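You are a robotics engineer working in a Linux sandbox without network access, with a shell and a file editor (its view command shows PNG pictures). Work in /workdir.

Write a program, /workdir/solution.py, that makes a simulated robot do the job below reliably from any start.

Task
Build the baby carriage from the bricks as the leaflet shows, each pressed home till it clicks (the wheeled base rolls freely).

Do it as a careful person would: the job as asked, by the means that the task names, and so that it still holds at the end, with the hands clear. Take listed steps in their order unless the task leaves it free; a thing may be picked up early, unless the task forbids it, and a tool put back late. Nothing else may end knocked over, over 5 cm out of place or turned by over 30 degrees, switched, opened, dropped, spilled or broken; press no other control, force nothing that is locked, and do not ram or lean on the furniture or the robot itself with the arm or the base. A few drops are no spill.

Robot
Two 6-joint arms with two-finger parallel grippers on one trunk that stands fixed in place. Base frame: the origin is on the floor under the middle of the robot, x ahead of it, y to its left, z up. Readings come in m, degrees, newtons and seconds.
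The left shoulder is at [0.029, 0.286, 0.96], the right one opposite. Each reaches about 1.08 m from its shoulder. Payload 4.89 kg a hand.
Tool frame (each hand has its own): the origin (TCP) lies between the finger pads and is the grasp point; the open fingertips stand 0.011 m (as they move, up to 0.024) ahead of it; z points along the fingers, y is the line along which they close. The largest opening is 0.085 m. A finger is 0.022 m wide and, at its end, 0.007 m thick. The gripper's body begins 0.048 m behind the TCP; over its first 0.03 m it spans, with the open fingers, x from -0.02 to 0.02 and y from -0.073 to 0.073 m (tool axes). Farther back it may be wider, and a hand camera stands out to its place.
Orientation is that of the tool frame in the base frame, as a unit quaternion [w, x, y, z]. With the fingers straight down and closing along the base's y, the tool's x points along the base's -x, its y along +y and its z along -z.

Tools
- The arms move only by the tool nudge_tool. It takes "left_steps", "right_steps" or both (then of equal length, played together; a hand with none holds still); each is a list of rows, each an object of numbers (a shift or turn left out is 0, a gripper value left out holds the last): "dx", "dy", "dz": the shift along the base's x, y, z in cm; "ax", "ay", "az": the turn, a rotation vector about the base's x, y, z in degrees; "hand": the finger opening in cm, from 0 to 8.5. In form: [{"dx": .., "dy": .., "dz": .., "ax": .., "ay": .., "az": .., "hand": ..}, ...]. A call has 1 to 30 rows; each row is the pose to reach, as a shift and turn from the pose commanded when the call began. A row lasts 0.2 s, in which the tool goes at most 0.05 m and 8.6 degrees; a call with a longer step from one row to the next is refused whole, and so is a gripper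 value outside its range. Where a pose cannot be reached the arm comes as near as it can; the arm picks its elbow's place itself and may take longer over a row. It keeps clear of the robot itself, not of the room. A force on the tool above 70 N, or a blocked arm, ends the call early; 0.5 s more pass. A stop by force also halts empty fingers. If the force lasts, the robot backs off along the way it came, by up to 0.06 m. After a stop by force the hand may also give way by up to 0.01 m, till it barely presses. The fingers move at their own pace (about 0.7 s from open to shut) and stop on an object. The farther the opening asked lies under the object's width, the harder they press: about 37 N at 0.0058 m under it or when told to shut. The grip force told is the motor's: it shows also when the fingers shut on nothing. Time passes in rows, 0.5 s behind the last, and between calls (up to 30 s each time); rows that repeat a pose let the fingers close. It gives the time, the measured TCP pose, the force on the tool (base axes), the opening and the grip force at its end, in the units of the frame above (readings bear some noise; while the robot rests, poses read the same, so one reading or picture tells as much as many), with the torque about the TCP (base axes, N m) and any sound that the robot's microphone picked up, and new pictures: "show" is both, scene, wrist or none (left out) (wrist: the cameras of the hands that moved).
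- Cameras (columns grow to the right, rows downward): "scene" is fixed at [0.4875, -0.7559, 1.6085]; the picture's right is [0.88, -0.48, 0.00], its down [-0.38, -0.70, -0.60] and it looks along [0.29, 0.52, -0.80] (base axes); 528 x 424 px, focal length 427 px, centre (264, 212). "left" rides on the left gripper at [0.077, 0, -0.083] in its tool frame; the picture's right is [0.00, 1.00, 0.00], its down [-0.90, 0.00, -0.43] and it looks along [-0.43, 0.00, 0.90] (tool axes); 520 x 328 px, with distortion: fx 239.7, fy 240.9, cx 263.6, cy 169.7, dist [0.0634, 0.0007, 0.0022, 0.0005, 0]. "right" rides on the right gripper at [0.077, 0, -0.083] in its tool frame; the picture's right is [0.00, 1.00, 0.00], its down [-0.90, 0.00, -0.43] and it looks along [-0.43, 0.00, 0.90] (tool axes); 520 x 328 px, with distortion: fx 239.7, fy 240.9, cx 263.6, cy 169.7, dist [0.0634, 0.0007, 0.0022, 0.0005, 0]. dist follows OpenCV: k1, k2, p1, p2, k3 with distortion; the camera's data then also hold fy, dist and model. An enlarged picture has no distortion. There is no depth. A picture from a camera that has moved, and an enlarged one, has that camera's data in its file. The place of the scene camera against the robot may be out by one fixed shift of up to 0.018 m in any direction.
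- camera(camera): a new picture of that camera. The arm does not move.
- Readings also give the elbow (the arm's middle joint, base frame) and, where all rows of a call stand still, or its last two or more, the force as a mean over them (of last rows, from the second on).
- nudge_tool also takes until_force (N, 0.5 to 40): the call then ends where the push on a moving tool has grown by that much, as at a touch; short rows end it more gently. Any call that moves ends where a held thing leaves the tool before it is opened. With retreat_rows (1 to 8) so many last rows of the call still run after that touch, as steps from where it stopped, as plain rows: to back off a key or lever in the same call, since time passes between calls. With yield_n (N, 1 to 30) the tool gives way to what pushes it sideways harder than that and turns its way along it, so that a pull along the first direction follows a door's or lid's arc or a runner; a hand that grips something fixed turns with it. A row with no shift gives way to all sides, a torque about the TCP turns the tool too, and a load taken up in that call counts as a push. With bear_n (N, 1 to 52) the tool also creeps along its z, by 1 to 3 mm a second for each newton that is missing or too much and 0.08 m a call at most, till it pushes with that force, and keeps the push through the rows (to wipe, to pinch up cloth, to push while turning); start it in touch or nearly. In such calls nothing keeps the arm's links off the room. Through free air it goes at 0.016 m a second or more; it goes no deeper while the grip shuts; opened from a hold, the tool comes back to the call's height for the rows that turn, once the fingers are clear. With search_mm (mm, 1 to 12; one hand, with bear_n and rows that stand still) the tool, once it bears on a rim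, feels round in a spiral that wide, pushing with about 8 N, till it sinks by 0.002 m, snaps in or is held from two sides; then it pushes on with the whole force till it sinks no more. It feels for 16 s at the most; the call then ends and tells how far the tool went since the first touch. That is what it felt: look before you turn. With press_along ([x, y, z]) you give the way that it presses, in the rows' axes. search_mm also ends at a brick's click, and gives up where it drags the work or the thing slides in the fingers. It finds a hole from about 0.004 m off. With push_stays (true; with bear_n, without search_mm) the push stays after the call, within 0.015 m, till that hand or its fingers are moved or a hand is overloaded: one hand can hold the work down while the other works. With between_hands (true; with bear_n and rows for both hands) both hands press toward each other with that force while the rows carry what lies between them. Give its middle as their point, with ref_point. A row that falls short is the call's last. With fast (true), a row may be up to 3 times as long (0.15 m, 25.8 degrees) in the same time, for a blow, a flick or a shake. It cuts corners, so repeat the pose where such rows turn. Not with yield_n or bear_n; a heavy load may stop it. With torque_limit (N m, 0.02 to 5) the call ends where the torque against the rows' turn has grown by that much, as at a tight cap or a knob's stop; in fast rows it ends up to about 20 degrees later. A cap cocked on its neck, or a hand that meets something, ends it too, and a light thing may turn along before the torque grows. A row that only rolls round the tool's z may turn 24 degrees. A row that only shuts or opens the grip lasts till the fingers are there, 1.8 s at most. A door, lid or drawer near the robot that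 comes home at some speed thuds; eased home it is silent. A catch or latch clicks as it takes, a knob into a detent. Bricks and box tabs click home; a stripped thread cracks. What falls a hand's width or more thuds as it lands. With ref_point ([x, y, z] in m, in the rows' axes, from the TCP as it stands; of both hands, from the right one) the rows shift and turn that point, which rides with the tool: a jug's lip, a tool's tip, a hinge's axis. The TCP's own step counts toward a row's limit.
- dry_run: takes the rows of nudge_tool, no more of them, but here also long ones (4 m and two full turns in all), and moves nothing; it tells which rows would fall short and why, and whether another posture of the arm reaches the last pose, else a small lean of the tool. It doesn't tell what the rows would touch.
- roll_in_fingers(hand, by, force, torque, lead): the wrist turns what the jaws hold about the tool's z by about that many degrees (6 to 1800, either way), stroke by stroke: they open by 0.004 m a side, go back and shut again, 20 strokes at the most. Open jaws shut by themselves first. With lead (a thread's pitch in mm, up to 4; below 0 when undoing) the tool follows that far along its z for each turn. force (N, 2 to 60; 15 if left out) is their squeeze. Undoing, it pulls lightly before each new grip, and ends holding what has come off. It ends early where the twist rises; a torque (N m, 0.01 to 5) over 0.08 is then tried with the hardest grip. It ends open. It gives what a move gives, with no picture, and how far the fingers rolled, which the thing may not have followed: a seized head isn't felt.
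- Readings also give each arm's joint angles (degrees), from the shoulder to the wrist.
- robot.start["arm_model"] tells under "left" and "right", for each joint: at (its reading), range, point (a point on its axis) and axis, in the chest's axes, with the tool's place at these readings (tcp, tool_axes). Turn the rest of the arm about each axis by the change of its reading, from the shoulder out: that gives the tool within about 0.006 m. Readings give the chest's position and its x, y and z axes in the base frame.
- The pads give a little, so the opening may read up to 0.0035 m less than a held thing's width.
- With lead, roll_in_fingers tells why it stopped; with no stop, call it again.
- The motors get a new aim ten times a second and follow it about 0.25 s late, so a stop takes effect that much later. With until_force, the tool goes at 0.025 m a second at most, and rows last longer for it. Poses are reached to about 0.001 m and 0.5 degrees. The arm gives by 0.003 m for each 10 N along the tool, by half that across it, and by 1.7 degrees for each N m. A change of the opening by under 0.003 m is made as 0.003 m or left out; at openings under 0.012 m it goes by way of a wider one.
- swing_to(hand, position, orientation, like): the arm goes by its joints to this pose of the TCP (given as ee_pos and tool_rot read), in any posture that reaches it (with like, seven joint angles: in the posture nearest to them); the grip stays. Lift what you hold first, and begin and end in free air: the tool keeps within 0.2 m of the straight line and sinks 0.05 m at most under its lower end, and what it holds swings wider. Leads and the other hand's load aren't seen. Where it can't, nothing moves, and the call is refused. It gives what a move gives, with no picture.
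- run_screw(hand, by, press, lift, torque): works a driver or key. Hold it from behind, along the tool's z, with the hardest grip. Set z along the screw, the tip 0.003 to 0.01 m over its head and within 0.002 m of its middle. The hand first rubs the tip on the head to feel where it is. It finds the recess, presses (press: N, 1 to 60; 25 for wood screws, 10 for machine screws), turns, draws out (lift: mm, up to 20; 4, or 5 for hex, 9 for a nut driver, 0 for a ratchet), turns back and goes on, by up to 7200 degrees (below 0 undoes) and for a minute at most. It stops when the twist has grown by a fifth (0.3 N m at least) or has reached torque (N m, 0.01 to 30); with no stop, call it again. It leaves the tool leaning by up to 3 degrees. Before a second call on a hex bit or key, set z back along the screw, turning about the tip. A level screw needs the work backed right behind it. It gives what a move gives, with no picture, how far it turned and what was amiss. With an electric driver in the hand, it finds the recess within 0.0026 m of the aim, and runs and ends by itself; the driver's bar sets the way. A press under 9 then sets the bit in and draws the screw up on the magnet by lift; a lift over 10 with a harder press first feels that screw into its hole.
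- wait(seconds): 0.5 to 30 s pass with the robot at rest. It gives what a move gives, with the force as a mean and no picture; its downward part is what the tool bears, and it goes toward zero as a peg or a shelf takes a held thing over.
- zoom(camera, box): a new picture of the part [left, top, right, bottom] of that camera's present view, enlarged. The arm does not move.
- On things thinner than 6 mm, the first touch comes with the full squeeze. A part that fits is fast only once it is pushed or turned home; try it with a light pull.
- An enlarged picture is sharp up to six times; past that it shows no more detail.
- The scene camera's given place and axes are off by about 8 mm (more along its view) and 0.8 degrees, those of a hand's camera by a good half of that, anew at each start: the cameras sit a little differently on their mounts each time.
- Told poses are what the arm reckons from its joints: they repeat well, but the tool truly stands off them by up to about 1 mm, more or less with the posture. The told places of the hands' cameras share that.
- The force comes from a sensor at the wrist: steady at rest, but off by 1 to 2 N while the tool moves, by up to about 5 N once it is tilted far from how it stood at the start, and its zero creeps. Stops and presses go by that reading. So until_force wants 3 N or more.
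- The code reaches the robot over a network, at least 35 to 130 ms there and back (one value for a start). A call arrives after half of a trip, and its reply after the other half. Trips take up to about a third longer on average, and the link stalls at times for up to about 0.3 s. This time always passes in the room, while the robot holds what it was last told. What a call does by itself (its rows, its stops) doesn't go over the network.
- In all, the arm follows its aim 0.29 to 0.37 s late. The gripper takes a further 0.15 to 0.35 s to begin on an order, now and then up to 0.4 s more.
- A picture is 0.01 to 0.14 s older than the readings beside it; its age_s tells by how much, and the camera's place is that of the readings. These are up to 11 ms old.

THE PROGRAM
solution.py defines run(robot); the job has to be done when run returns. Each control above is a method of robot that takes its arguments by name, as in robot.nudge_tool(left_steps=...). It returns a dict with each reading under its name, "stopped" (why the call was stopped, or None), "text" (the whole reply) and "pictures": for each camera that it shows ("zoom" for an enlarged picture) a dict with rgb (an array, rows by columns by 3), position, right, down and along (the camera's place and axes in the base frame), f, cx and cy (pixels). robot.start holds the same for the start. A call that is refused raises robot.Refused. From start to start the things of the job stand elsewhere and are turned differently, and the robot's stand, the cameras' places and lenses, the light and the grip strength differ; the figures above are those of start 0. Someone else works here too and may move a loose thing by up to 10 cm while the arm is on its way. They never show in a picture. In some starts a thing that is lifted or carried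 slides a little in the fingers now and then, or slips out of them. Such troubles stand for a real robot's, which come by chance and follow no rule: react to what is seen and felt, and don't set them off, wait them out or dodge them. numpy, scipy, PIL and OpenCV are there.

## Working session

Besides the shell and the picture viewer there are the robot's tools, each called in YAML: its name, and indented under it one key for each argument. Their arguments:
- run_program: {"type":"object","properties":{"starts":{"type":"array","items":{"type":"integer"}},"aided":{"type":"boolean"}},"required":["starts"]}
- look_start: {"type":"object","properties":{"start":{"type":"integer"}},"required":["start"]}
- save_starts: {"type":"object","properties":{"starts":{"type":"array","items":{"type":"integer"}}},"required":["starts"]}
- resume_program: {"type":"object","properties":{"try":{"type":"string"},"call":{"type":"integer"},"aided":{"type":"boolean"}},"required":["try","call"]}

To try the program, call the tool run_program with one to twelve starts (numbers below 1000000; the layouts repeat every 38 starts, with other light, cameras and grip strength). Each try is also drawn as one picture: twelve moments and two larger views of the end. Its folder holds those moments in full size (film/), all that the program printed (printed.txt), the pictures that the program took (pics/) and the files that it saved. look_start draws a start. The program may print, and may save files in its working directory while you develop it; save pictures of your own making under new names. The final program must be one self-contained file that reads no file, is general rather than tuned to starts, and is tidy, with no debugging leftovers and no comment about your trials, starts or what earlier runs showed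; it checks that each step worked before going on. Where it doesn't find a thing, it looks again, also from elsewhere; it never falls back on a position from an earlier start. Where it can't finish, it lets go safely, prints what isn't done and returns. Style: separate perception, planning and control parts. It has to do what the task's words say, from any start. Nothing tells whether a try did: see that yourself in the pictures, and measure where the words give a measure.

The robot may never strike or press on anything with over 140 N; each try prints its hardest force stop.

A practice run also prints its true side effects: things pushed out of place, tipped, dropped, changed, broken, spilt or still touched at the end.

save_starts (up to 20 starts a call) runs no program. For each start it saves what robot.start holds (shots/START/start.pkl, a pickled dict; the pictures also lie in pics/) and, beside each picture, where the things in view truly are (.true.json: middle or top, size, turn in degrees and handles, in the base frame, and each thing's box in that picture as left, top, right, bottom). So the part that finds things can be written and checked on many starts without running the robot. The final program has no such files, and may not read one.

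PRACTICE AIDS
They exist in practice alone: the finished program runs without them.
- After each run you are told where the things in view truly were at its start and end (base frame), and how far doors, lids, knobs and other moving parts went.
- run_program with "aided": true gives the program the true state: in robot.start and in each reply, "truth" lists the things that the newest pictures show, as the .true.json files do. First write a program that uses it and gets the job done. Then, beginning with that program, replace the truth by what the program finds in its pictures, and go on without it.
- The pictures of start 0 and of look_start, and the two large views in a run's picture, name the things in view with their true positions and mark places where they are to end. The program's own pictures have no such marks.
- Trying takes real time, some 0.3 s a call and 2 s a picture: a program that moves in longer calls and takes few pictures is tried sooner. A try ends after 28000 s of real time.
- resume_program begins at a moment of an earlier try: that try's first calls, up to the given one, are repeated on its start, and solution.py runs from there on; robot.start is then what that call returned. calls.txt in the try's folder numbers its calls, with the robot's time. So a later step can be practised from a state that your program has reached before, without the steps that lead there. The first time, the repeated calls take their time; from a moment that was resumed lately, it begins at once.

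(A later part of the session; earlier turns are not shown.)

```bash
cd /workdir; cat src/c_fit.py
```

```text
# =============================================================================
# Perception: fitting wireframes to pictures
# =============================================================================

# How far a fit may move a thing: along three axes, then about them.
LEVEL = np.array([1.0, 1.0, 0.0, 0.0, 0.0, 1e3])
UPRIGHT = np.array([1.0, 1.0, 1.0, 0.0, 0.0, 1e3])
FREE = np.array([1.0, 1.0, 1.0, 2.0, 2.0, 1e3])
GRIPPED = np.array([2 * MM, 1 * MM, 2 * MM, 0.5, 1.0, 2.0])
POSES_AT_ONCE = 1000


class View:
    """An enlarged picture from a hand camera.  `mount` corrects the camera's told pose."""

    def __init__(self, picture, tool, opening, mount):
        self.rgb = np.ascontiguousarray(picture["rgb"])
        self.focal = float(picture["f"])
        self.centre = np.array([picture["cx"], picture["cy"]], float) - 0.5
        self.size = np.array(self.rgb.shape[1::-1])
        self.told = np.eye(4)
        axes = np.c_[picture["right"], picture["down"], picture["along"]]
        self.told[:3, :3] = Rotation.from_matrix(axes).as_matrix()
        self.told[:3, 3] = picture["position"]
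        self.tool, self.opening, self.mount = tool, opening, mount
        self.smooth = cv2.GaussianBlur(self.rgb.astype(np.float32), (0, 0), 0.8)
        self.fields = {}

    @property
    def camera(self):
        return self.told @ self.mount

    @property
    def eye(self):
        return self.camera[:3, 3]

    def project(self, points):
        local = transform(inverse(self.camera), points)
        return self.centre + self.focal * local[..., :2] / np.maximum(local[..., 2:], 1e-3)

    def rays(self, pixels):
        flat = (np.asarray(pixels, float) - self.centre) / self.focal
        return np.concatenate([flat, np.ones_like(flat[..., :1])], -1) @ self.camera[:3, :3].T

    def on_level(self, pixels, height):
        """Where the lines of sight through these pixels meet a level plane."""
        rays = self.rays(pixels)
        return self.eye + rays * (height - self.eye[2]) / np.minimum(rays[..., 2:], -1e-3)

    def inside(self, pixels, border=0):
        return ((pixels >= border) & (pixels <= self.size - 1 - border)).all(-1)

    def scale_at(self, point):
        """Pixels per metre at that point."""
        return self.focal / max(transform(inverse(self.camera), point)[2], 0.02)

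    def hand_solids(self):
        return tuple(box.grown(1 * MM).moved(self.tool).planes() for box in hand_boxes(self.opening)[:8])

    def normals(self, frame):
        """The picture's unit normals of the edges of a wireframe in the base frame."""
        step = self.project(frame.points + 0.1 * MM * frame.tangents) - self.project(frame.points)
        return step[:, ::-1] * (1, -1) / np.maximum(np.linalg.norm(step, axis=1, keepdims=True), 1e-9)

    def directions(self, blur):
        blur = round(max(blur, 0.5) * 2) / 2
        if blur not in self.fields:
            self.fields[blur] = direction_field(self.smooth, blur)
        return self.fields[blur]


def direction_field(rgb, blur):
    """Per pixel, the direction across the edges about it as (cos, sin) of its double angle.

    The length is near 1 at a clean edge and near 0 on bare or muddled ground.
    """
    dx, dy = cv2.Scharr(rgb, -1, 1, 0, scale=1 / 32), cv2.Scharr(rgb, -1, 0, 1, scale=1 / 32)
    xx, yy, xy = (cv2.GaussianBlur(term.sum(2), (0, 0), blur) for term in (dx * dx, dy * dy, dx * dy))
    energy = xx + yy
    floor = 3 * np.median(np.r_[energy[energy > 0], 0]) + 1.0
    return np.dstack([xx - yy, 2 * xy]) / (energy + floor)[..., None]


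def visible_part(view, frame, pose, screens=()):
    """The wireframe's points that the view shows at this pose, with other solids in the way."""
    world = transform(pose, frame.points)
    seen = view.inside(view.project(world), 3)
    eye = transform(inverse(pose), view.eye)
    seen[seen] = ~hidden(frame.points[seen], eye, frame.solids)
    seen[seen] = ~hidden(world[seen], view.eye, tuple(screens) + view.hand_solids())
    return frame.only(seen)


def edge_support(view, frame, poses, blur):
    """For each pose and point of a wireframe, from -1 to 1, whether the picture has such an edge there."""
    poses = np.asarray(poses).reshape(-1, 4, 4)
    field = view.directions(blur)
    local = inverse(view.camera) @ poses
    rotation = local[:, :3, :3].swapaxes(1, 2).astype(np.float32)
    points = frame.points.astype(np.float32) @ rotation + local[:, None, :3, 3].astype(np.float32)
    tangents = frame.tangents.astype(np.float32) @ rotation
    flat = points[..., :2] / np.maximum(points[..., 2:], 1e-3)
    along = tangents[..., :2] - flat * tangents[..., 2:]
    pixels = np.rint(view.centre + view.focal * flat).astype(np.int32)
    found = field[np.clip(pixels[..., 1], 0, view.size[1] - 1), np.clip(pixels[..., 0], 0, view.size[0] - 1)]
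    x, y = along[..., 0], along[..., 1]
    support = ((y * y - x * x) * found[..., 0] - 2 * x * y * found[..., 1]) / (x * x + y * y + 1e-9)
    return support * view.inside(pixels)


def pose_scores(view, frame, poses, blur):
    """For each of many poses, how much of the wireframe the picture shows there."""
    return np.hstack([edge_support(view, frame, poses[first:first + POSES_AT_ONCE], blur).sum(1)
                      for first in range(0, len(poses), POSES_AT_ONCE)])


def best_pose(view, frame, poses, slack, most_points=400):
    """Of many poses, the one whose edges the picture shows best, each edge within about `slack`."""
    blur = slack * view.scale_at(poses[0][:3, 3]) / 2
    return poses[pose_scores(view, frame.thinned(most_points), poses, blur).argmax()]


def poses_about(pose, shifts, turns, pivot=(0, 0, 0)):
    """The pose, turned about its point `pivot` by each of the turns and moved by each of the shifts."""
    about = transform(pose, pivot)
    turned = np.array([make_pose(about, turn) @ shifted(pose, -about) for turn in turns])
    poses = np.repeat(turned[None], len(shifts), 0)
    poses[:, :, :3, 3] += np.asarray(shifts)[:, None]
    return poses.reshape(-1, 4, 4)


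def edge_offsets(view, frame, reach):
    """From each point of a wireframe in the base frame, the way to the edge near it: normals, pixels, weights."""
    pixels, normals = view.project(frame.points), view.normals(frame)
    steps = span(reach + 1.5, 0.5)
    samples = pixels[:, None] + steps[:, None] * normals[:, None]
    profile = 0
    for side in (-1.0, 0.0, 1.0):
        at = (samples + side * normals[:, None, ::-1] * (1, -1)).astype(np.float32)
        profile += cv2.remap(view.smooth, at, None, cv2.INTER_CUBIC, borderMode=cv2.BORDER_REPLICATE) / 3
    slope = np.linalg.norm(profile[:, 2:] - profile[:, :-2], axis=2)
    before, peak, after = slope[:, :-2], slope[:, 1:-1], slope[:, 2:]
    merit = np.where((peak >= before) & (peak > after), peak * np.exp(-0.5 * (steps[2:-2] / reach) ** 2), 0)
    rows, best = np.arange(len(pixels)), merit.argmax(1)
    before, peak, after = before[rows, best], peak[rows, best], after[rows, best]
    offsets = steps[2:-2][best] + 0.25 * (after - before) / np.maximum(2 * peak - before - after, 1e-6)
    weights = np.where(merit[rows, best] > 0, peak ** 2 / (peak ** 2 + 6.0 ** 2), 0)
    return normals, offsets, weights


def motion_rows(view, points, normals, about):
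    """How the points move along their normals, in pixels, per shift (m) and turn (rad) about a point."""
    camera = view.camera
    local = transform(inverse(camera), points)
    depth = local[:, 2:]
    pull = view.focal / depth * np.c_[normals, -(normals * local[:, :2] / depth).sum(1)] @ camera[:3, :3].T
    return np.c_[pull, np.cross(points - about, pull)]


def robust_weights(offsets, weights, reach):
    return weights / (1 + (offsets / max(reach / 3, 0.5)) ** 2)


def refine(view, frame, pose, freedom, reaches=(1.2, 0.8, 0.6, 0.5, 0.4, 0.4), axes=np.eye(3)):
    """Pulls a wireframe onto the picture's edges.

    `freedom` tells how far it may be off along and about the axes (m, degrees); `reaches` tell how
    far from each point its edge is sought, in mm, round after round.
    """
    if len(frame.points) < 12:
        return pose
    spread = np.r_[freedom[:3], np.radians(freedom[3:])]
    both = np.kron(np.eye(2), axes)
    stiffness = both @ np.diag(1 / np.maximum(spread, 1e-6) ** 2) @ both.T
    gone = np.zeros(6)
    for reach in reaches:
        placed = frame.moved(pose)
        about = placed.points.mean(0) if freedom[2] > 0 else pose[:3, 3]
        reach = max(reach * MM * view.scale_at(about), 1.5)
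        normals, offsets, weights = edge_offsets(view, placed, reach)
        rows = motion_rows(view, placed.points, normals, about)
        step = np.zeros(6)
        for _ in range(3):
            trust = robust_weights(offsets - rows @ step, weights, reach) * 0.2
            step = np.linalg.solve(rows.T @ (rows * trust[:, None]) + stiffness,
                                   rows.T @ (offsets * trust) - stiffness @ gone)
        gone += step
        pose = make_pose(about + step[:3], np.degrees(step[3:])) @ shifted(pose, -about)
    return pose


def agreement(view, frame, pose):
    """How well, from 0 to 1, the picture shows the visible part of a wireframe at this pose."""
    if len(frame.points) < 12:
        return 0.0
    return float(edge_support(view, frame, pose, 0.2 * MM * view.scale_at(pose[:3, 3])).mean())


def solve_mount(kind, sightings, table=None):
    """The camera's offset on its mount, from (view, fitted pose) pairs of one part that lies still.

    Returns the offset, the part's pose and the misfit of each pair.  `table` is the table's height, if felt.
    """
    marks = kind.studs[[0, 1, -2, -1]]
    seen = [transform(inverse(view.camera) @ pose, marks) for view, pose in sightings]
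    first = sightings[0][1]

    def misfits(values):
        mount, pose = make_pose(values[:3], values[3:6]), level_pose(*values[6:])
        return np.array([transform(view.told @ mount, points) - transform(pose, marks)
                         for (view, _), points in zip(sightings, seen)])

    def cost(values):
        return np.r_[misfits(values).ravel() / (0.5 * MM), values[:3] / (5 * MM), values[3:6] / 0.5,
                     0 if table is None else (values[8] - table) / (0.1 * MM)]

    values = least_squares(cost, np.r_[np.zeros(6), first[:3, 3], yaw_of(first)], x_scale="jac").x
    return make_pose(values[:3], values[3:6]), level_pose(*values[6:]), np.abs(misfits(values)).max((1, 2))
```

```bash
cd /workdir; cat src/d_find.py
```

```text
# =============================================================================
# Perception: finding parts and the leaflet
# =============================================================================

# The stretch of (redness, blueness) that each colour covers, with the table's colour at zero.
HUES = {
    "table": ((-0.008, 0.000), (0.015, -0.040)),
    "neutral": ((-0.020, 0.026), (-0.040, 0.070)),
    "green": ((-0.060, -0.080), (-0.150, -0.220)),
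    "yellow": ((0.050, -0.100), (0.150, -0.270)),
    "orange": ((0.085, -0.075), (0.350, -0.250)),
    "red": ((0.085, -0.030), (0.600, -0.200)),
    "pink": ((0.060, 0.045), (0.200, 0.005)),
    "sky": ((-0.090, 0.080), (-0.150, 0.180)),
    "blue": ((-0.070, 0.170), (-0.140, 0.330)),
}
CHART_STEP = 2 * MM
LEAST_AGREEMENT = 0.5
LEAST_STUD_AGREEMENT = 0.36
GRID_STEPS = [(columns, rows) for columns in range(-6, 7) for rows in range(-2, 3)
              if abs(columns) <= 1 or rows == 0]


@dataclass(eq=False)
class Part:
    kind: Kind
    pose: np.ndarray
    evidence: float = 0.0

    @property
    def centre(self):
        return transform(self.pose, self.kind.middle)

    @property
    def corners(self):
        return transform(self.pose, self.kind.corners)

    @property
    def boxes(self):
        return [box.moved(self.pose) for box in self.kind.boxes]


def table_colour(rgb):
    """The bright, warm colour that fills most of the picture."""
    pixels = rgb[::3, ::3].reshape(-1, 3) + 1.0
    green, blue = pixels[:, 1] / pixels[:, 0], pixels[:, 2] / pixels[:, 0]
    warm = (green > 0.62) & (green < 1.1) & (blue > 0.58 * green) & (blue < 0.97 * green)
    if warm.sum() < 50:
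        return np.median(pixels, 0)
    warm &= pixels[:, 1] >= np.percentile(pixels[warm, 1], 35)
    return np.median(pixels[warm & (np.abs(blue - np.percentile(blue[warm], 35, method="nearest")) < 0.06)], 0)


def colour_maps(view):
    """For each colour of a part, how well each pixel has it, from 0 to 1."""
    relative = view.smooth / table_colour(view.smooth).astype(np.float32) + 0.08
    total = relative.sum(2)
    light = np.log(total / 3)
    redness = (relative[..., 0] - relative[..., 1]) / total
    blueness = relative[..., 2] / total - 1 / 3 - 0.05 * np.clip(light, -0.3, 0.5)
    distances = []
    for (x0, y0), (x1, y1) in HUES.values():
        x, y, dx, dy = redness - x0, 2 * (blueness - y0), x1 - x0, 2 * (y1 - y0)
        share = np.clip((x * dx + y * dy) / (dx * dx + dy * dy), 0, 1)
        distances.append(np.hypot(x - share * dx, y - share * dy))
    slack = np.maximum(0.3 * (np.hypot(redness, 2 * blueness) - 0.12), 1e-4)
    maps = dict(zip(HUES, np.clip(1 - (distances - np.min(distances, 0)) / slack, 0, 1)))
    dark = maps["table"] * (light < -1.1)
    maps["sky"], maps["blue"] = (np.maximum(maps["sky"], maps["blue"] * (light > -0.55)),
                                 np.maximum(maps["blue"], maps["sky"] * (light < -0.55)))
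    maps["white"] = maps["neutral"] * (light > -0.45)
    maps["grey"] = np.maximum(maps["neutral"], dark)
    maps["black"] = np.maximum(maps["neutral"] * (light < -0.5), dark)
    return maps


def outline_mask(view, corners):
    """The pixels within the outline of a convex thing."""
    inside = np.zeros(view.size[::-1], np.uint8)
    pixels = np.clip(view.project(corners), -10000, 10000)
    return cv2.fillConvexPoly(inside, cv2.convexHull(pixels.astype(np.int32)), 1) > 0


def open_ground(view, screens=()):
    """The pixels that show neither the hand nor one of these convex things, each given by its corners."""
    hand = [box.moved(view.tool).corners() for box in hand_boxes(view.opening)[:8]]
    return ~np.any([outline_mask(view, corners) for corners in hand + list(screens)], 0)


def chart(view, values, low, high, level, step):
    """A per-pixel map redrawn on a level rectangle, rows along y; zero where the view shows nothing."""
    x, y = np.meshgrid(np.arange(low[0], high[0], step), np.arange(low[1], high[1], step))
    pixels = view.project(np.dstack([x, y, np.full_like(x, level)])).astype(np.float32)
    return cv2.remap(values.astype(np.float32), np.clip(pixels, -9, 9999), None, cv2.INTER_LINEAR)


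def outline_stencil(view, corners, centre, radius):
    """Weights that reward the outline of these corners, as seen on a chart at `centre`, and bare ground round it."""
    flat = (view.on_level(view.project(corners), centre[2]) - centre)[:, :2] / CHART_STEP + radius
    inside = np.zeros((2 * radius + 1,) * 2, np.uint8)
    cv2.fillConvexPoly(inside, cv2.convexHull((flat * 16).astype(np.int32)), 1, shift=4)
    rim = cv2.dilate(inside, np.ones((5, 5), np.uint8)) - inside
    return ((inside - 0.5 * rim) / max(inside.sum(), 1)).astype(np.float32)


def outline_matches(view, mask, free, kind, table):
    """Rough poses at which patches of the mask have the outline of an upright part."""
    corners = kind.corners
    level = table + (corners[:, 2].min() + corners[:, 2].max()) / 2
    radius = int((np.linalg.norm(corners[:, :2], axis=1).max() + 25 * MM) / CHART_STEP)
    area = np.ptp(corners[:, 0]) * np.ptp(corners[:, 1])
    patches = cv2.morphologyEx((mask & free).astype(np.uint8), cv2.MORPH_OPEN, np.ones((3, 3), np.uint8))
    values = np.where(mask, 1.0, -1.0) * free
    for outline in cv2.findContours(patches, cv2.RETR_EXTERNAL, cv2.CHAIN_APPROX_SIMPLE)[0]:
        ground = view.on_level(outline[:, 0], level)
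        low, high = ground.min(0), ground.max(0)
        share = cv2.contourArea(ground[:, :2].astype(np.float32)) / area
        if share < 0.3 or (high - low).max() > 0.45 or low[0] > WORK_AREA[1] or high[0] < WORK_AREA[0]:
            continue
        centre = (low + high) / 2
        drawn = chart(view, values, low - radius * CHART_STEP, high + (radius + 1) * CHART_STEP, level, CHART_STEP)
        yaws = np.arange(0, 180, 6)
        scores = np.array([cv2.matchTemplate(drawn, outline_stencil(
            view, transform(level_pose(*centre[:2], table, yaw), corners), centre, radius), cv2.TM_CCORR)
            for yaw in yaws])
        yield from peak_poses(scores, yaws, low, table, kind, min(4, 1 + int(share / 1.5)), 0.25)


def peak_poses(scores, yaws, low, table, kind, most, least_score):
    """The level poses at the highest peaks of a stack of charts, one chart for each yaw."""
    near = int(0.8 * kind.width / CHART_STEP)
    for _ in range(most):
        turn, row, column = np.unravel_index(scores.argmax(), scores.shape)
        if scores[turn, row, column] < least_score:
            return
        yield level_pose(low[0] + column * CHART_STEP, low[1] + row * CHART_STEP, table, yaws[turn])
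        scores[:, max(row - near, 0):row + near + 1, max(column - near, 0):column + near + 1] = -1


def stud_chart(view, free, low, high, level):
    """A level chart that is near 1 where the top of a stud shows, below 0 on other ground and 0 out of sight."""
    step = CHART_STEP / 2
    field = direction_field(chart(view, view.smooth, low, high, level, step), 0.5)
    x, y = np.meshgrid(span(6 * MM, step), span(6 * MM, step))
    ring = np.abs(np.hypot(x, y) - (STUD_RADIUS + HOLE_RADIUS) / 2) < 1.5 * MM
    angle = 2 * np.arctan2(y, x)
    rounds = sum(cv2.filter2D(field[..., axis], -1, wave(angle) * ring / ring.sum())
                 for axis, wave in enumerate((np.cos, np.sin)))
    spread = cv2.dilate(rounds, np.ones((5, 5), np.uint8))
    return (np.clip((spread - 0.25) / 0.3, -0.5, 1) * chart(view, free, low, high, level, step))[::2, ::2]


def stud_matches(view, free, kind, table):
    """Rough poses at which the view shows the studs of an upright part, whatever its colour."""
    level = table + kind.height + STUD_HEIGHT
    ground = view.on_level(np.array(list(itertools.product((0, 1), repeat=2))) * view.size, level)
    low = np.maximum(ground.min(0)[:2], (WORK_AREA[0], -WORK_AREA[2]))
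    high = np.minimum(ground.max(0)[:2], WORK_AREA[1:])
    if (high - low).min() < kind.width:
        return
    drawn = stud_chart(view, free, low, high, level).astype(np.float32)
    own = {tuple(stud) for stud in np.rint(kind.studs[:, :2] / MM)}
    round_about = {(x + dx * PITCH / MM, y + dy * PITCH / MM) for x, y in own
                   for dx, dy in ((1, 0), (-1, 0), (0, 1), (0, -1))} - own
    places = np.array([(x, y, 0) for x, y in [*own, *round_about]]) * MM
    weights = np.r_[np.ones(len(own)), np.full(len(round_about), -0.3)] / len(own)
    radius = int(np.linalg.norm(places, axis=1).max() / CHART_STEP) + 1
    yaws, scores = np.arange(0, 180, 3), []
    for yaw in yaws:
        cells = np.rint(transform(level_pose(0, 0, 0, yaw), places) / CHART_STEP).astype(int) + radius
        stencil = np.zeros((2 * radius + 1,) * 2, np.float32)
        stencil[cells[:, 1], cells[:, 0]] = weights
        scores.append(cv2.filter2D(drawn, -1, stencil, borderType=cv2.BORDER_CONSTANT))
    for pose in peak_poses(np.array(scores), yaws, low, table, kind, 1 if kind is BASE else 4, 0.4):
        yield from (pose @ level_pose(columns * PITCH, 0, 0) for columns in (0, -1, 1))


def upper_edges(frame, pose):
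    """The edges of a wireframe at this pose that show from above, however it is turned."""
    heights = transform(pose, frame.points)[:, 2]
    overhead = transform(inverse(pose), pose[:3, 3] + (0, 0, 1.0))
    level = np.abs(frame.tangents @ pose[2, :3]) < 0.9
    return frame.only((heights > heights.min() + 1 * MM) & level & ~hidden(frame.points, overhead, frame.solids))


def level_shifts(limit, step):
    return [(x, y, 0) for x in span(limit, step) for y in span(limit, step)]


def yaw_turns(yaws):
    return [(0, 0, yaw) for yaw in yaws]


def lock_part(view, kind, rough, height_known=True):
    """The part near a rough pose, with the evidence for it, or None."""
    yaws = span(9, 1.5) if kind.length > 1.7 * kind.width else np.arange(0, kind.symmetry, 5)
    poses = poses_about(rough, level_shifts(6 * MM, 1.5 * MM), yaw_turns(yaws), kind.middle)
    pose = best_pose(view, upper_edges(kind.wireframe, rough), poses, 1.5 * MM, 200)
    frame = visible_part(view, kind.wireframe, pose)
    if len(frame.points) < 30:
        return None
    sight = (pose[:3, 3] - view.eye) / (pose[2, 3] - view.eye[2])
    shifts = [depth * sight + shift for depth in span(0 if height_known else 12 * MM, 4 * MM)
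              for shift in level_shifts(1.5 * MM, 0.75 * MM)]
    pose = best_pose(view, frame, poses_about(pose, shifts, yaw_turns((-1, 0, 1)), kind.middle), 1 * MM, 300)
    pose = refine(view, frame, pose, LEVEL if height_known else UPRIGHT)
    score = agreement(view, frame, pose)
    if (score < LEAST_AGREEMENT or agreement(view, frame.only(frame.on_stud), pose) < LEAST_STUD_AGREEMENT
            or view.inside(view.project(transform(pose, kind.wireframe.points))).mean() < 0.6):
        return None
    return Part(kind, pose, (score - 0.4) * len(frame.points))


def mean_over(view, values, part):
    """The mean of a per-pixel map within the part's outline."""
    inside = outline_mask(view, part.corners)
    return values[inside].sum() / max(inside.sum(), 1)


def sight_parts(view, kinds, table, screens=(), height_known=True):
    """Every reading of the view as a part of one of these kinds; readings may overlap."""
    colours, free = colour_maps(view), open_ground(view, screens)
    parts = []
    for kind in kinds:
        mask, roughs = colours[kind.colour] > 0, []
        if kind.colour in ("grey", "white", "black"):
            roughs += stud_matches(view, free, kind, table)
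        if kind is not BASE:
            roughs += outline_matches(view, mask, free, kind, table)
        for rough in roughs:
            part = mean_over(view, mask, Part(kind, rough)) > 0.3 and lock_part(view, kind, rough, height_known)
            if part:
                part.evidence *= 0.5 + mean_over(view, colours[kind.colour], part) / 2
                parts.append(part)
    return parts


def overlap(first, second):
    return clearance(first.boxes[:1], second.boxes[:1]) < -6 * MM


def best_readings(parts):
    """Of readings that overlap, those with the most evidence."""
    chosen = []
    for part in sorted(parts, key=lambda part: -part.evidence):
        if not any(overlap(part, other) for other in chosen):
            chosen.append(part)
    return chosen


def find_base(views, table, screens=()):
    """The pose of the bare base, wherever these views show it, or None."""
    readings = [(view, part) for view in views for part in sight_parts(view, [BASE], table, screens)]
    if not readings:
        return None
    view, part = max(readings, key=lambda reading: reading[1].evidence)
    return find_carriage(view, (), part.pose, 2 * MM, may_have_moved=True)


def find_leaflet(views, table):
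    """The pose of the leaflet's foot, from its outline and its printed frame, or None."""
    def best(poses, frame, slack):
        scores = sum(pose_scores(view, frame, poses, slack * view.scale_at(poses[0, :3, 3])) for view in views)
        return poses[scores.argmax()], scores.max() / len(frame.points)

    outline = leaflet_wireframe()
    foot = outline.only(np.abs(outline.tangents[:, 1]) > 0.9).only(slice(None, None, 3))
    shifts = [(x, y, 0) for x in span(0.16, 4 * MM) for y in span(0.36, 0.09)]
    pose, _ = best(poses_about(level_pose(1.02, 0, table), shifts, yaw_turns(span(36, 1.5))), foot, 2 * MM)
    shifts = [x * pose[:3, 0] + y * pose[:3, 1] for x in span(21 * MM, 3 * MM) for y in span(0.18, 3 * MM)]
    pose, _ = best(poses_about(pose, shifts, yaw_turns(span(2, 1))), outline, 2 * MM)
    pose, score = best(poses_about(pose, level_shifts(12 * MM, 1.5 * MM), yaw_turns(span(1, 0.5))), outline, 1 * MM)
    return pose if score > 0.25 else None


def find_held(view, kind, expected, screens=()):
    """The pose of the part between the fingers, which may have slid from where it is expected, or None."""
    axes = view.tool[:3, :3]

    def settle(pose):
        for _ in range(2):
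            frame = visible_part(view, kind.wireframe, pose, screens)
            pose = refine(view, frame, pose, GRIPPED, axes=axes)
        return pose, agreement(view, frame, pose)

    shifts = [axes @ (x, 0, z) for x in span(10 * MM, 1 * MM) for z in span(8 * MM, 1 * MM)]
    pivot = transform(inverse(expected) @ view.tool, (0, 0, 12 * MM))
    poses = poses_about(expected, shifts, np.outer(span(18, 3), axes[:, 1]), pivot)
    in_sight = visible_part(view, kind.wireframe, expected, screens)
    slid, slid_score = settle(best_pose(view, in_sight, poses, 1 * MM, 250))
    firm, firm_score = settle(expected)
    if max(slid_score, firm_score) < LEAST_AGREEMENT:
        return None
    return slid if slid_score > firm_score + 0.06 else firm


def wheel_contrast(view, base, screens):
    """How much darker the picture is at the wheels of a base at this pose than just before and behind them."""
    def brightness(offsets):
        points = transform(base, [(x + offset * MM, 0.93 * y, WHEEL_RADIUS)
                                  for x, y, _ in WHEELS for offset in offsets])
        pixels = view.project(points)
        x, y = pixels[view.inside(pixels) & ~hidden(points, view.eye, screens)].astype(int).T
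        return view.smooth[y, x].mean() if len(x) >= len(offsets) else np.nan

    beside, at_wheels = brightness((-26, -23, -20, 20, 23, 26)), brightness((-10, -6, -2, 2, 6, 10))
    return float(np.nan_to_num((beside - at_wheels) / (beside + at_wheels + 1), nan=0.35))


def find_carriage(view, built, expected, slack, screens=(), may_have_moved=False):
    """The pose of the base with these slots filled, near where it is expected, or None.

    Its studs look alike in every row and column, so its outline and wheels tell how far it has moved.
    """
    whole = carriage_wireframe(tuple(built))

    def lock(rough, slack):
        frame = visible_part(view, whole, rough, screens)
        if len(frame.points) < 100:
            return rough
        poses = poses_about(rough, level_shifts(slack, 1 * MM), yaw_turns(span(slack / MM * 0.7, 1)))
        return refine(view, frame, best_pose(view, frame, poses, 1 * MM), LEVEL)

    def evidence(base):
        frame = visible_part(view, whole, base, screens)
        return ((agreement(view, frame, base) - 0.45) * len(frame.points)
                + 200 * wheel_contrast(view, base, tuple(screens) + view.hand_solids()))

    pose = lock(expected, slack)
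    for _ in range(4 * may_have_moved):
        rival = max((pose @ level_pose(columns * PITCH, rows * PITCH, 0) for columns, rows in GRID_STEPS), key=evidence)
        if evidence(rival) < evidence(pose) + 25:
            break
        pose = lock(rival, 3 * MM)
    frame = visible_part(view, whole, pose, screens)
    pose = refine(view, frame, pose, FREE)
    return pose if len(frame.points) > 100 and agreement(view, frame, pose) > LEAST_AGREEMENT else None


def slot_agreement(view, built, slot, base):
    """How well the view shows the part of this slot, one of those built, in its place."""
    screens = carriage_wireframe(tuple(other for other in built if other is not slot)).moved(base).solids
    frame = visible_part(view, slot.kind.wireframe, base @ slot.pose, screens)
    return agreement(view, frame, base @ slot.pose)


def search_carriage(view, built, last, screens=()):
    """The pose of a carriage that is up to 13 cm from where it last stood, found by its colours, or None."""
    colours = colour_maps(view)
    poses = poses_about(last, level_shifts(0.13, 6 * MM), yaw_turns(span(90, 5)))
    members = [(BASE, np.eye(4))] + [(slot.kind, slot.pose) for slot in built]
    solids = carriage_wireframe(tuple(built)).solids[:len(members)]
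    scores = np.zeros(len(poses))
    for kind, pose in members:
        tops, likeness = transform(pose, kind.studs), cv2.blur(colours[kind.colour].astype(np.float32), (5, 5))
        for top in tops[~hidden(tops + (0, 0, 1 * MM), np.array([0, 0, 10.0]), solids)]:
            pixels = view.project(poses[:, :3, :3] @ top + poses[:, :3, 3])
            x, y = np.clip(pixels, 0, view.size - 1).astype(int).T
            scores += likeness[y, x] * view.inside(pixels) * (1 if kind is BASE else 3)
    for _ in range(6):
        rough = poses[scores.argmax()]
        pose = find_carriage(view, built, rough, PITCH / 2, screens, may_have_moved=True)
        if pose is not None:
            return pose
        scores[np.linalg.norm(poses - rough, axis=1)[:, [0, 3]] @ (0.1, 1) < 0.02] = 0
    return None


def nearest_turn(kind, pose, like):
    """Of the poses in which the part looks the same as in this one, the one turned most like another."""
    turns = [pose @ level_pose(0, 0, 0, turn) for turn in range(0, 360, kind.symmetry)]
    return max(turns, key=lambda turned: np.trace(turned[:3, :3].T @ like[:3, :3]))


def same_part(part, readings, distance):
    """The nearest reading of the part's kind within this distance, turned like the part, or None."""
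    found = min((other for other in readings if other.kind is part.kind), default=None,
                key=lambda other: flat_distance(other.pose, part.pose))
    if found is None or flat_distance(found.pose, part.pose) > distance:
        return None
    found.pose = nearest_turn(part.kind, found.pose, part.pose)
    return found


def sight_loose(view, scene, screens=()):
    """The readings of a view as parts that are still wanted and lie clear of the carriage."""
    kinds = dict.fromkeys(slot.kind for slot in scene.still_to_build())
    return [part for part in sight_parts(view, kinds, scene.table, scene.screens() + list(screens))
            if clearance(part.boxes, scene.carriage() + scene.leaflet_boxes()) > -5 * MM]


def update_loose(view, scene, screens=()):
    """Brings the scene's loose parts up to date as far as the view shows them."""
    free = open_ground(view, scene.screens() + list(screens))

    def in_sight(part):
        return view.inside(view.project(part.corners), 2).all() and mean_over(view, free, part) > 0.7

    unseen = [part for part in scene.loose if not in_sight(part)]
    readings = sight_loose(view, scene, screens)
    for part in scene.loose:
        if part not in unseen and not same_part(part, readings, 5 * MM):
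            readings += filter(None, [lock_part(view, part.kind, part.pose)])
    seen = [part for part in best_readings(readings)
            if in_sight(part) or view.inside(view.project(part.corners)).all()
            and not any(overlap(part, other) for other in unseen)]
    scene.loose = seen + [part for part in unseen if not any(overlap(part, other) for other in seen)]
```

```bash
cd /workdir; cat src/d_stray.py src/g_arm.py; cat dev/wrap.py dev/build.py
```

```text
# =============================================================================
# Perception: a part that has fallen and may lie any way up
# =============================================================================

LOOKALIKES = {"sky": ("blue",), "blue": ("sky",), "orange": ("yellow", "red"), "yellow": ("orange",),
              "red": ("orange", "pink"), "pink": ("red",), "black": ("grey",)}
SIGHT_LINES = Rotation.random(200, random_state=0).apply((0, 0, 1))
QUARTER_TURNS = Rotation.create_group("O")
LEAST_STRAY_SCORE = 0.13
# The rounds of a search: the size of its steps, and how many poses it keeps.
COARSE_ROUNDS = tuple(zip(np.array([4, 3, 3, 2, 2, 1.5]) * MM, (60, 40, 30, 20, 10, 2)))
FINE_ROUNDS = tuple(zip(np.array([3, 2.5, 2, 1.5, 1.5, 1, 1, 0.7, 0.7]) * MM, (24, 20, 16, 12, 8, 6, 4, 3, 2)))


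def stray_colour(view, kind, scene):
    """Per pixel: 1 at this kind's colour, -1 at other colours, 0 where a known thing may account for it."""
    colours = (kind.colour, *LOOKALIKES.get(kind.colour, ()))
    known = [corners for part in scene.loose + scene.members() if part.kind.colour in colours
             for corners in ([box.corners() for box in part.boxes] if part.kind is BASE else [part.corners])]
    free = cv2.erode(open_ground(view, known + scene.leaflet_screens()).astype(np.uint8), np.ones((5, 5), np.uint8))
    return np.where(colour_maps(view)[kind.colour] > 0.3, free, -1.0 * open_ground(view)).astype(np.float32)


def stray_spots(views, kind, scene):
    """The points at which the views show a patch of this kind's colour that is not accounted for, likeliest first."""
    spots = []
    for view in views:
        mask = (stray_colour(view, kind, scene) > 0).astype(np.uint8)
        patches = cv2.morphologyEx(mask, cv2.MORPH_OPEN, np.ones((5, 5), np.uint8))
        _, _, statistics, middles = cv2.connectedComponentsWithStats(patches)
        for area, middle in zip(statistics[1:, cv2.CC_STAT_AREA], middles[1:]):
            ray = np.array([view.on_level(middle, scene.table + height) for height in np.arange(0.01, 0.18, 0.005)])
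            point = ray[np.argmin(hidden(ray, view.eye, scene.carriage_solids()))]
            share = area / view.scale_at(point) ** 2 / (kind.length * kind.width)
            if 0.12 < share < 2.5 and WORK_AREA[0] < point[0] < WORK_AREA[1] and abs(point[1]) < WORK_AREA[2]:
                spots.append((abs(np.log(share)), point))
    chosen = []
    for _, point in sorted(spots, key=lambda spot: spot[0]):
        if all(np.linalg.norm(point - other) > 35 * MM for other in chosen):
            chosen.append(point)
    return chosen


def depth_map(view, solids):
    """Per pixel, how far the line of sight goes till it meets one of the convex solids."""
    pixels = np.dstack(np.meshgrid(*(np.arange(0, size, 2) for size in view.size)))
    rays = view.rays(pixels)
    rays /= np.linalg.norm(rays, axis=-1, keepdims=True)
    depth = np.full(rays.shape[:2], 9.0)
    for planes in solids:
        along = rays @ planes[:, :3].T + 1e-12
        crossing = (planes[:, 3] - planes[:, :3] @ view.eye) / along
        enter, leave = np.where(along < 0, crossing, 0).max(-1), np.where(along > 0, crossing, 9).min(-1)
        depth = np.where(enter < leave, np.minimum(depth, enter), depth)
    return depth.repeat(2, 0).repeat(2, 1)


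class StrayFit:
    """Finds the pose of one part from the colours and edges of several views of it."""

    def __init__(self, views, kind, scene):
        self.views, self.kind, self.table = views, kind, scene.table
        solids = tuple(planes for part in scene.members() for planes in part.kind.body.moved(part.pose).solids)
        self.depths = [depth_map(view, solids + view.hand_solids()) for view in views]
        self.colours = [stray_colour(view, kind, scene) for view in views]
        body, studs = kind.wireframe.only(~kind.wireframe.on_stud), kind.wireframe.only(kind.wireframe.on_stud)
        hollow = [] if kind is BASE else [kind.underside().thinned(70)]
        self.frame = Wireframe.joined([body.thinned(130), studs.thinned(70)] + hollow)
        self.facing = np.array([~hidden(self.frame.points, kind.middle + 0.25 * line, kind.wireframe.solids)
                                for line in SIGHT_LINES])
        self.random = np.random.default_rng(0)

    def sample(self, points, maps):
        """For each view, its map's values at the points, and which of them are in plain sight."""
        for view, depth, values in zip(self.views, self.depths, maps):
            pixels = view.project(points)
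            x, y = np.moveaxis(np.clip(pixels, 0, view.size - 1).astype(int), -1, 0)
            unhidden = np.linalg.norm(points - view.eye, axis=-1) < depth[y, x] + 1 * MM
            yield view, values[y, x], view.inside(pixels) & unhidden

    def centre(self, near):
        """The middle of the space about this point that all views show in the part's colour."""
        steps = span(56 * MM, 4 * MM)
        grid = near + np.array(list(itertools.product(steps, repeat=3)))
        grid = grid[grid[:, 2] > self.table + 3 * MM]
        maps = [cv2.GaussianBlur(colour, (0, 0), 4 * MM * view.scale_at(near))
                for view, colour in zip(self.views, self.colours)]
        votes = sum(values * seen for _, values, seen in self.sample(grid, maps))
        close = np.linalg.norm(grid - grid[votes.argmax()], axis=1) < self.kind.length
        return grid[close & (votes >= votes.max() - 0.2 * abs(votes.max()))].mean(0)

    def poses(self, turns, centres):
        poses = np.tile(np.eye(4), (len(turns), 1, 1))
        poses[:, :3, :3], poses[:, :3, 3] = turns.as_matrix(), centres - turns.apply(self.kind.middle)
        return poses

    def scores(self, turns, centres, slack):
        """For each pose, how well the views show the part's colour and edges there, each within about `slack`."""
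        if len(turns) > POSES_AT_ONCE:
            return np.hstack([self.scores(turns[some], centres[some], slack)
                              for some in (slice(POSES_AT_ONCE), slice(POSES_AT_ONCE, None))])
        poses = self.poses(turns, centres)
        points = self.frame.points @ poses[:, :3, :3].swapaxes(1, 2) + poses[:, None, :3, 3]
        scale = self.views[0].scale_at(centres[0])
        maps = [cv2.dilate(colour, np.ones((2 * int(slack * scale) + 3,) * 2, np.uint8)) for colour in self.colours]
        total = 0
        for view, colour, seen in self.sample(points, maps):
            seen &= self.facing[(turns.inv().apply(view.eye - centres) @ SIGHT_LINES.T).argmax(1)]
            support = edge_support(view, self.frame, poses, slack * scale / 2)
            total += (np.where(colour < 0, -0.7, support - 0.35 + 0.15 * colour) * seen).sum(1)
        sunk = np.maximum(self.table - points[..., 2].min(1), 0)
        return total / (len(self.views) * len(self.frame.points)) - 10 * sunk

    def climb(self, turns, centres, rounds, tries=40):
        """Improves the best of these poses by smaller and smaller random steps."""
        for slack, count in rounds:
            best = np.argsort(-self.scores(turns, centres, slack))[:count]
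            size = np.tile(np.r_[0, self.random.uniform(0.2, 1, tries - 1)], len(best))[:, None] * slack
            steps = self.random.normal(size=(len(size), 6)) * size
            turns = Rotation.from_rotvec(steps[:, :3] / (0.6 * self.kind.width)) * turns[best.repeat(tries)]
            centres = centres[best.repeat(tries)] + steps[:, 3:]
            chosen = self.scores(turns, centres, slack).reshape(-1, tries).argmax(1) + tries * np.arange(len(best))
            turns, centres = turns[chosen], centres[chosen]
        return turns, centres

    def find(self, near):
        """The part near this point, with its score as evidence."""
        resting = Rotation.concatenate([Rotation.from_euler("z", yaw, degrees=True) * QUARTER_TURNS
                                        for yaw in range(0, 90, 6)] * 6)
        turns = Rotation.concatenate([resting, Rotation.random(3000, random_state=1)])
        centres = self.centre(near) + self.random.normal(size=(len(turns), 3)) * (2 * MM, 2 * MM, 5 * MM)
        turns, centres = self.climb(turns, centres, COARSE_ROUNDS)
        flipped = Rotation.concatenate([turns[index] * QUARTER_TURNS for index in range(len(turns))])
        turns, centres = self.climb(flipped, centres.repeat(len(QUARTER_TURNS), 0), FINE_ROUNDS)
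        scores = self.scores(turns, centres, 0.7 * MM)
        return Part(self.kind, self.poses(turns, centres)[scores.argmax()], scores.max())


# =============================================================================
# Control: one arm
# =============================================================================

ROWS_PER_CALL = 22
STRIDE = 30 * MM
ARM_STIFFNESS = 1100.0  # newtons per metre, at its softest


class Trouble(Exception):
    """A step did not work out; it may after a fresh look."""


class Arm:
    """One arm with its hand and camera.  `aim` is the commanded pose, `pose` the measured one."""

    def __init__(self, robot, side):
        self.robot, self.side = robot, side
        self.lens = robot.start["pictures"][side]
        self.mount = np.eye(4)
        self.clicks = 0
        self._read(robot.start)
        self.aim = self.pose

    def _read(self, reply):
        w, x, y, z = reply[self.side + "_tool_rot"]
        self.pose = make_pose(reply[self.side + "_ee_pos"], Rotation.from_quat((x, y, z, w)).as_rotvec(degrees=True))
        self.opening = reply[self.side + "_gripper_width"]
        self.force = np.array(reply[self.side + "_contact_force"])
        self.stopped = reply["stopped"]
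        self.clicks += "click" in str(reply.get("heard"))

    @property
    def empty(self):
        """Whether the fingers have shut on nothing or have just lost what they held."""
        return self.opening < 3 * MM or "left the tool" in (self.stopped or "")

    def _row(self, pose, opening):
        values = np.r_[100 * (pose[:3, 3] - self.aim[:3, 3]), turn_of(pose @ inverse(self.aim))]
        row = dict(zip(("dx", "dy", "dz", "ax", "ay", "az"), values.tolist()))
        return row if opening is None else {**row, "hand": 100 * float(opening)}

    def _aim_after(self, rows):
        """The pose that the robot holds as commanded once it has played these rows, or some of them."""
        def off(pose):
            return np.linalg.norm(pose[:3, 3] - self.pose[:3, 3])

        if not self.stopped:
            return self.pose if off(rows[-1]) > 2 * MM and np.linalg.norm(self.force) < 2.5 else rows[-1]
        if "row's line" not in self.stopped:
            return self.pose
        return min((pose for start, end in zip([self.aim] + rows, rows)
                    for pose in between(self.side, start, end, 0.2 * MM)), key=off)

    def play(self, poses, opening=None, **options):
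        """Runs through these poses, one a row.  Tells whether it got to the end."""
        for first in range(0, len(poses), ROWS_PER_CALL):
            batch = poses[first:first + ROWS_PER_CALL]
            rows = [self._row(pose, opening) for pose in batch]
            try:
                self._read(self.robot.nudge_tool(**{self.side + "_steps": rows}, **options))
            except self.robot.Refused as refusal:
                raise Trouble(f"the move was refused: {refusal}") from refusal
            self.aim = self._aim_after(batch)
            if self.stopped:
                return False
        return True

    def follow(self, waypoints, opening=None, stride=STRIDE, **options):
        """Goes straight from waypoint to waypoint, pausing at each so as not to cut the corner."""
        poses = [self.aim]
        for goal in waypoints:
            if not np.allclose(goal, poses[-1], atol=1e-5):
                poses += between(self.side, poses[-1], goal, stride) + [goal, goal]
        return self.play(poses[1:-2] or poses, opening, **options)

    def rise(self, height, **options):
        return self.follow([shifted(self.aim, (0, 0, height))], **options)

    def sink(self, depth, force, stride=1 * MM):
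        """Lowers the tool till it pushes with this force; tells whether it came to that."""
        return not self.rise(-depth, stride=stride, until_force=force)

    def set_fingers(self, opening):
        for _ in range(2):
            self.play([self.aim], opening)
            if abs(self.opening - opening) < 1.5 * MM:
                return

    def zoom(self, box):
        reply = self.robot.zoom(camera=self.side, box=[int(edge) for edge in box])
        return View(reply["pictures"]["zoom"], self.pose, self.opening, self.mount)

    def look(self, points, least_width=130):
        """An enlarged picture that takes in these points."""
        local = transform(inverse(self.pose @ CAMERA), points)
        pixels = (self.lens["cx"], self.lens["cy"]) + self.lens["f"] * local[:, :2] / np.maximum(local[:, 2:], 0.02)
        size = np.array(self.lens["rgb"].shape[1::-1])
        low, high = np.clip(pixels.min(0), 0, size), np.clip(pixels.max(0), 0, size)
        half = size / 2 * min(1.0, max(((high - low) / size).max(), least_width / size[0]))
        middle = np.clip((low + high) / 2, half, size - half)
        return self.zoom(np.r_[middle - half, middle + half])
import pickle, traceback, builtins, time
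np.set_printoptions(precision=2,suppress=True,linewidth=220)
NOW=[0.0,0]; VIEWS=[]; BB=[None]
def LOG(*a):
    with open('log.txt','a') as f: builtins.print('%6.1f #%d v%d'%(*NOW,len(VIEWS)-1),*a,file=f)
print=LOG
class Spy:
    def __init__(s,robot): s.robot=robot; s.start=robot.start; s.Refused=robot.Refused; s.truth=robot.start.get('truth')
    def __getattr__(s,name):
        def call(**k):
            r=getattr(s.robot,name)(**k); NOW[0]=r.get('t',NOW[0]); NOW[1]+=1; s.last=r
            if r.get('truth'): s.truth=r['truth']
            if name=='nudge_tool':
                h='left' if 'left_steps' in k else 'right'
                odd=[l[:110] for l in r['text'].split('\n') if not l.startswith(('left_','right_','chest','t:','left joints','right joints'))]
                with open('moves.txt','a') as f: builtins.print('%6.1f #%d'%tuple(NOW),h[0],len(k[h+'_steps']),np.array(list(k[h+'_steps'][-1].values())),{a:b for a,b in k.items() if 'steps' not in a} or '',r[h+'_ee_pos'],'F',r[h+'_contact_force'],'w',r[h+'_gripper_width'],r[h+'_finger_force'],odd or '',file=f)
            return r
        return call
def p6(T): return np.r_[T[:3,3]*1000,turn_of(T)]
def _snap(b):
    sc=b.scene; c=lambda T: None if T is None else T.copy()
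    return dict(table=sc.table,leaflet=c(sc.leaflet),base=c(sc.base),built=[LEAFLET_STEPS.index(s) for s in sc.built],loose=[(p.kind.name,p.pose.copy()) for p in sc.loose],ground=sc.ground,held=b.held and (b.held.kind.name,b.held.pose.copy()))
_zoom=Arm.zoom
def _z(self,box):
    v=_zoom(self,box)
    VIEWS.append(dict(call=NOW[1],side=self.side,f=v.focal,cx=v.centre[0]+.5,cy=v.centre[1]+.5,told=v.told,tool=v.tool,opening=v.opening,mount=v.mount,scene=_snap(BB[0]),truth=self.robot.truth))
    return v
Arm.zoom=_z
_sw=Builder.sight_work
def _sight(self,slot,slack):
    held,seat=_sw(self,slot,slack); self.dev_seat=seat
    if VERBOSE: LOG('    sight',slot.kind.name,p6(inverse(seat)@held),'held',p6(self.held.pose@placing_hold(slot))[[0,2,4]],'base',self.scene.base[:2,3]*1000,'%.1f'%yaw_of(self.scene.base))
    return held,seat
Builder.sight_work=_sight
_press=Builder.press
def _pr(self,force):
    arm=self.working
    if not self.held:
        ok=_press(self,force); LOG('  thumb',ok); return ok
    seat=self.dev_seat; e=p6(inverse(seat)@arm.pose@self.held.pose)
    ok=_press(self,force)
    LOG('  press',arm.side[0],self.held.kind.name,force,'OK' if ok else 'FAIL',e,'low',p6(inverse(seat)@arm.pose@self.held.pose)[:3],'stop',bool(arm.stopped))
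    return ok
Builder.press=_pr
_ofs=Builder.offset_from_seat
def _o(self,slot):
    r=_ofs(self,slot); LOG('     offset',None if r is None else p6(r),'held',p6(self.held.pose@placing_hold(slot))[[0,2,4]]); return r
Builder.offset_from_seat=_o
_sip=Builder.shows_in_place
def _s(self,slot):
    r=_sip(self,slot)
    if not r: LOG('  NOT SHOWN',slot.kind.name)
    return r
Builder.shows_in_place=_s
_ff=StrayFit.find
def _f(self,near):
    p=_ff(self,near); LOG('   stray',self.kind.name,len(self.views),'at',near*1000,'fit',p.centre*1000,'lean %.0f low %.1f score %.2f'%(lean_of(p.pose),1000*(p.corners[:,2].min()-self.table),p.evidence)); return p
StrayFit.find=_f
_co=Builder.close_on
def _c(self,grip):
    if not stands(grip.part.pose,self.scene.table): LOG('   grip',grip.side,tool_angles(grip.tool),'w %.0f'%(grip.width*1000),'area %.0f'%(bearing_area(grip)*1e6))
    return _co(self,grip)
Builder.close_on=_c
_pd=Builder.put_down
def _p(self,goal):
    if lean_of(goal)>1: LOG('   put',goal[:3,3]*1000,'lean %.0f'%lean_of(goal),tool_angles(goal@inverse(self.held.pose)))
    return _pd(self,goal)
Builder.put_down=_p
VERBOSE=False
def run(robot):
    b=BB[0]=Builder(Spy(robot))
    try: main(b)
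    except Exception: LOG(traceback.format_exc())
    try: b.stand_clear()
    except Exception: LOG(traceback.format_exc())
    import resource; LOG('built %d cpu %.0f mem %d'%(len(b.scene.built),time.process_time(),resource.getrusage(0).ru_maxrss/1000))
    pickle.dump(dict(views=VIEWS,mounts={s:a.mount for s,a in b.arms.items()},scene=_snap(b)),open('data.pkl','wb'))
def main(b): b.build()
import glob,sys
src=''.join(open(f).read() for f in sorted(glob.glob('/workdir/src/*.py')))
src=src.rstrip('\n')+'\n'
open('/workdir/dev/sol.py','w').write(src)
if len(sys.argv)>1:
    extra=''.join('\n\n'+open(f).read() for f in sys.argv[1:] if f!='final')
    open('/workdir/solution.py','w').write(src+extra)
```

```bash
cd /workdir; cat dev/t45.py; cat dev/util.py; cat dev/ed.py; ls runs | tail -30; cat dev/rep.py
```

```text
from util import *
ims=[]
for name,ks,tgt in (('026_start93',range(12),(0.701,0.238)),('026_start97',(64,),None)):
    R=Run(name)
    for k in ks:
        v=R.view(k,True); sc=R.scene(26 if tgt else k)
        if tgt is None: p=[p for p in sc.loose if p.kind is BLACK][0]
        else: p=[p for p in R.scene(36).loose if p.kind is BLACK][0]
        if not v.inside(v.project(p.centre),5): continue
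        m=colour_maps(v); fr=visible_part(v,BLACK.wireframe,p.pose); free=open_ground(v,sc.screens())
        print(name,k,'mask %.2f'%mean_over(v,m['black']>0,p),'free %.2f'%mean_over(v,free,p),'agree %.2f studs %.2f'%(agreement(v,fr,p.pose),agreement(v,fr.only(fr.on_stud),p.pose)),'lock',bool(lock_part(v,BLACK,p.pose)),len(sight_parts(v,[BLACK],sc.table,sc.screens())))
        c=v.project(p.centre); ims.append(cv2.resize(cv2.getRectSubPix(v.rgb[...,::-1].copy(),(160,160),(float(c[0]),float(c[1]))),(400,400),interpolation=cv2.INTER_CUBIC))
cv2.imwrite('/workdir/dev/v.png',np.hstack(ims))
import pickle,sys,cv2,numpy as np,time
sys.path.insert(0,'/workdir/dev')
from sol import *
from sheet import sheet
np.set_printoptions(precision=3,suppress=True,linewidth=200)
def tool_of(pos,q):
    T=np.eye(4); T[:3,:3]=Rotation.from_quat([q[1],q[2],q[3],q[0]]).as_matrix(); T[:3,3]=pos; return T
def mkview(e,mount=None): return View(e['pic'],tool_of(e['pos'],e['rot']),e['width'],np.eye(4) if mount is None else mount)
def draw(v,items,z=2,crop=False):
    im=cv2.resize(v.rgb[...,::-1],None,fx=z,fy=z,interpolation=cv2.INTER_CUBIC); allp=[]
    for it in items:
        fr,pose=it[:2]; col=it[2] if len(it)>2 else (255,0,255)
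        P=(v.project(transform(pose,fr.points))+0.5)*z-0.5; allp.append(P)
        for p in P: cv2.circle(im,(int(p[0]*16),int(p[1]*16)),14,col,-1,cv2.LINE_AA,4)
    if crop:
        P=np.vstack(allp); c=(P.min(0)+P.max(0))/2; h=max((P.max(0)-P.min(0)))/2+15
        im=cv2.getRectSubPix(im,(int(2*h),int(2*h)),(float(c[0]),float(c[1])))
    return im
NAMES={'grey wheeled base':BASE,'red two-by-two brick':RED,'orange round brick':ORANGE,'white two-by-six building plate':WHITE,'blue two-by-four brick':BLUE,'light blue two-by-two brick':SKY,'yellow two-by-four brick':YELLOW,'pink two-by-two building plate':PINK,'light green two-by-four brick':GREEN_4,'light green two-by-three brick':GREEN_3,'light green two-by-two sloped brick':SLOPE_2,'light green two-by-three sloped brick':SLOPE_3,'black two-by-four brick':BLACK}
def unslim(d,mount=None):
    T=d['told']
    return View(dict(rgb=d['rgb'],f=d['f'],cx=d['cx'],cy=d['cy'],right=T[:3,0],down=T[:3,1],along=T[:3,2],position=T[:3,3]),d['tool'],d['opening'],np.eye(4) if mount is None else mount)
import json
def truth_scene(i):
    th={}
    for c in ('scene','left','right'):
        for t in json.load(open(f'/workdir/shots/{i}/pics/000_{c}.true.json'))['things']: th[(t['name'],tuple(t['centre']))]=t
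    sc=Scene()
    for t in th.values():
        k=NAMES[t['name']]; p=level_pose(*t['centre'][:2],0.74,t['yaw'])
        if k is BASE: sc.base=p
        else: sc.loose.append(Part(k,p))
    return sc
import glob
KINDS={k.name:k for k in NAMES.values()}
def scene_of(d):
    sc=Scene(); sc.table=d['table']; sc.leaflet=d['leaflet']; sc.base=d['base']; sc.built=[LEAFLET_STEPS[i] for i in d['built']]; sc.loose=[Part(KINDS[n],p) for n,p in d['loose']]; sc.ground=d['ground']; return sc
class Run:
    def __init__(s,name):
        s.dir=glob.glob(f'/workdir/runs/{name}*')[0]; s.D=pickle.load(open(s.dir+'/data.pkl','rb')); s.V=s.D['views']
        s.pics=sorted(glob.glob(s.dir+'/pics/*_zoom.png'),key=lambda f:int(f.split('/')[-1].split('_')[0]))[-len(s.V):]
    def view(s,k,final_mount=False):
        d=dict(s.V[k]); d['rgb']=cv2.imread(s.pics[k])[...,::-1]
        return unslim(d,s.D['mounts'][d['side']] if final_mount else d['mount'])
    def scene(s,k): return scene_of(s.V[k]['scene'])
    def held(s,k):
        h=s.V[k]['scene']['held']; return h and Part(KINDS[h[0]],h[1])
def sub(p,a,b,n=1):
    s=open(p).read(); assert s.count(a)>=1,(p,a); open(p,'w').write(s.replace(a,b) if n==0 else s.replace(a,b,n))
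def between(p,a,b,new):
    s=open(p).read(); i=s.index(a); j=s.index(b,i) if b else len(s); open(p,'w').write(s[:i]+new+s[j:])
A,B,C,D,E_,F,G,H=['/workdir/src/'+n for n in 'a_head.py b_model.py c_fit.py d_find.py e_reach.py f_plan.py g_arm.py h_job.py'.split()]
022_start48
022_start50
022_start71
022_start72
022_start73
023_start109
023_start78
023_start79
024_start80
024_start81
024_start82
024_start83
024_start84
024_start85
025_start80
025_start82
025_start85
025_start86
026_start87
026_start88
026_start89
026_start90
026_start91
026_start92
026_start93
026_start94
026_start95
026_start96
026_start97
026_start98
import sys,glob,re
for a in sys.argv[1:]:
    for d in sorted(glob.glob(f'/workdir/runs/{a}*')):
        try: L=open(d+'/log.txt').read().split('\n')
        except Exception as e: print(d,e); continue
        ok=sum(' OK ' in l for l in L); fail=sum(' FAIL ' in l for l in L)
        print('==',d.split('/')[-1],'ok',ok,'fail',fail)
        tb=False
        for l in L:
            if 'Traceback' in l: tb=True
            if not l.strip() or ' OK ' in l or ' FAIL ' in l or l.strip().startswith(('~','^')): continue
            if tb and l.startswith('    '): continue
            if tb and 'File' in l: print('      ',re.sub(r'.*line ','',l)); continue
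            print('  ',l.replace('stopped in row','row').replace('; the commanded pose is now the measured one','')[:150])
```

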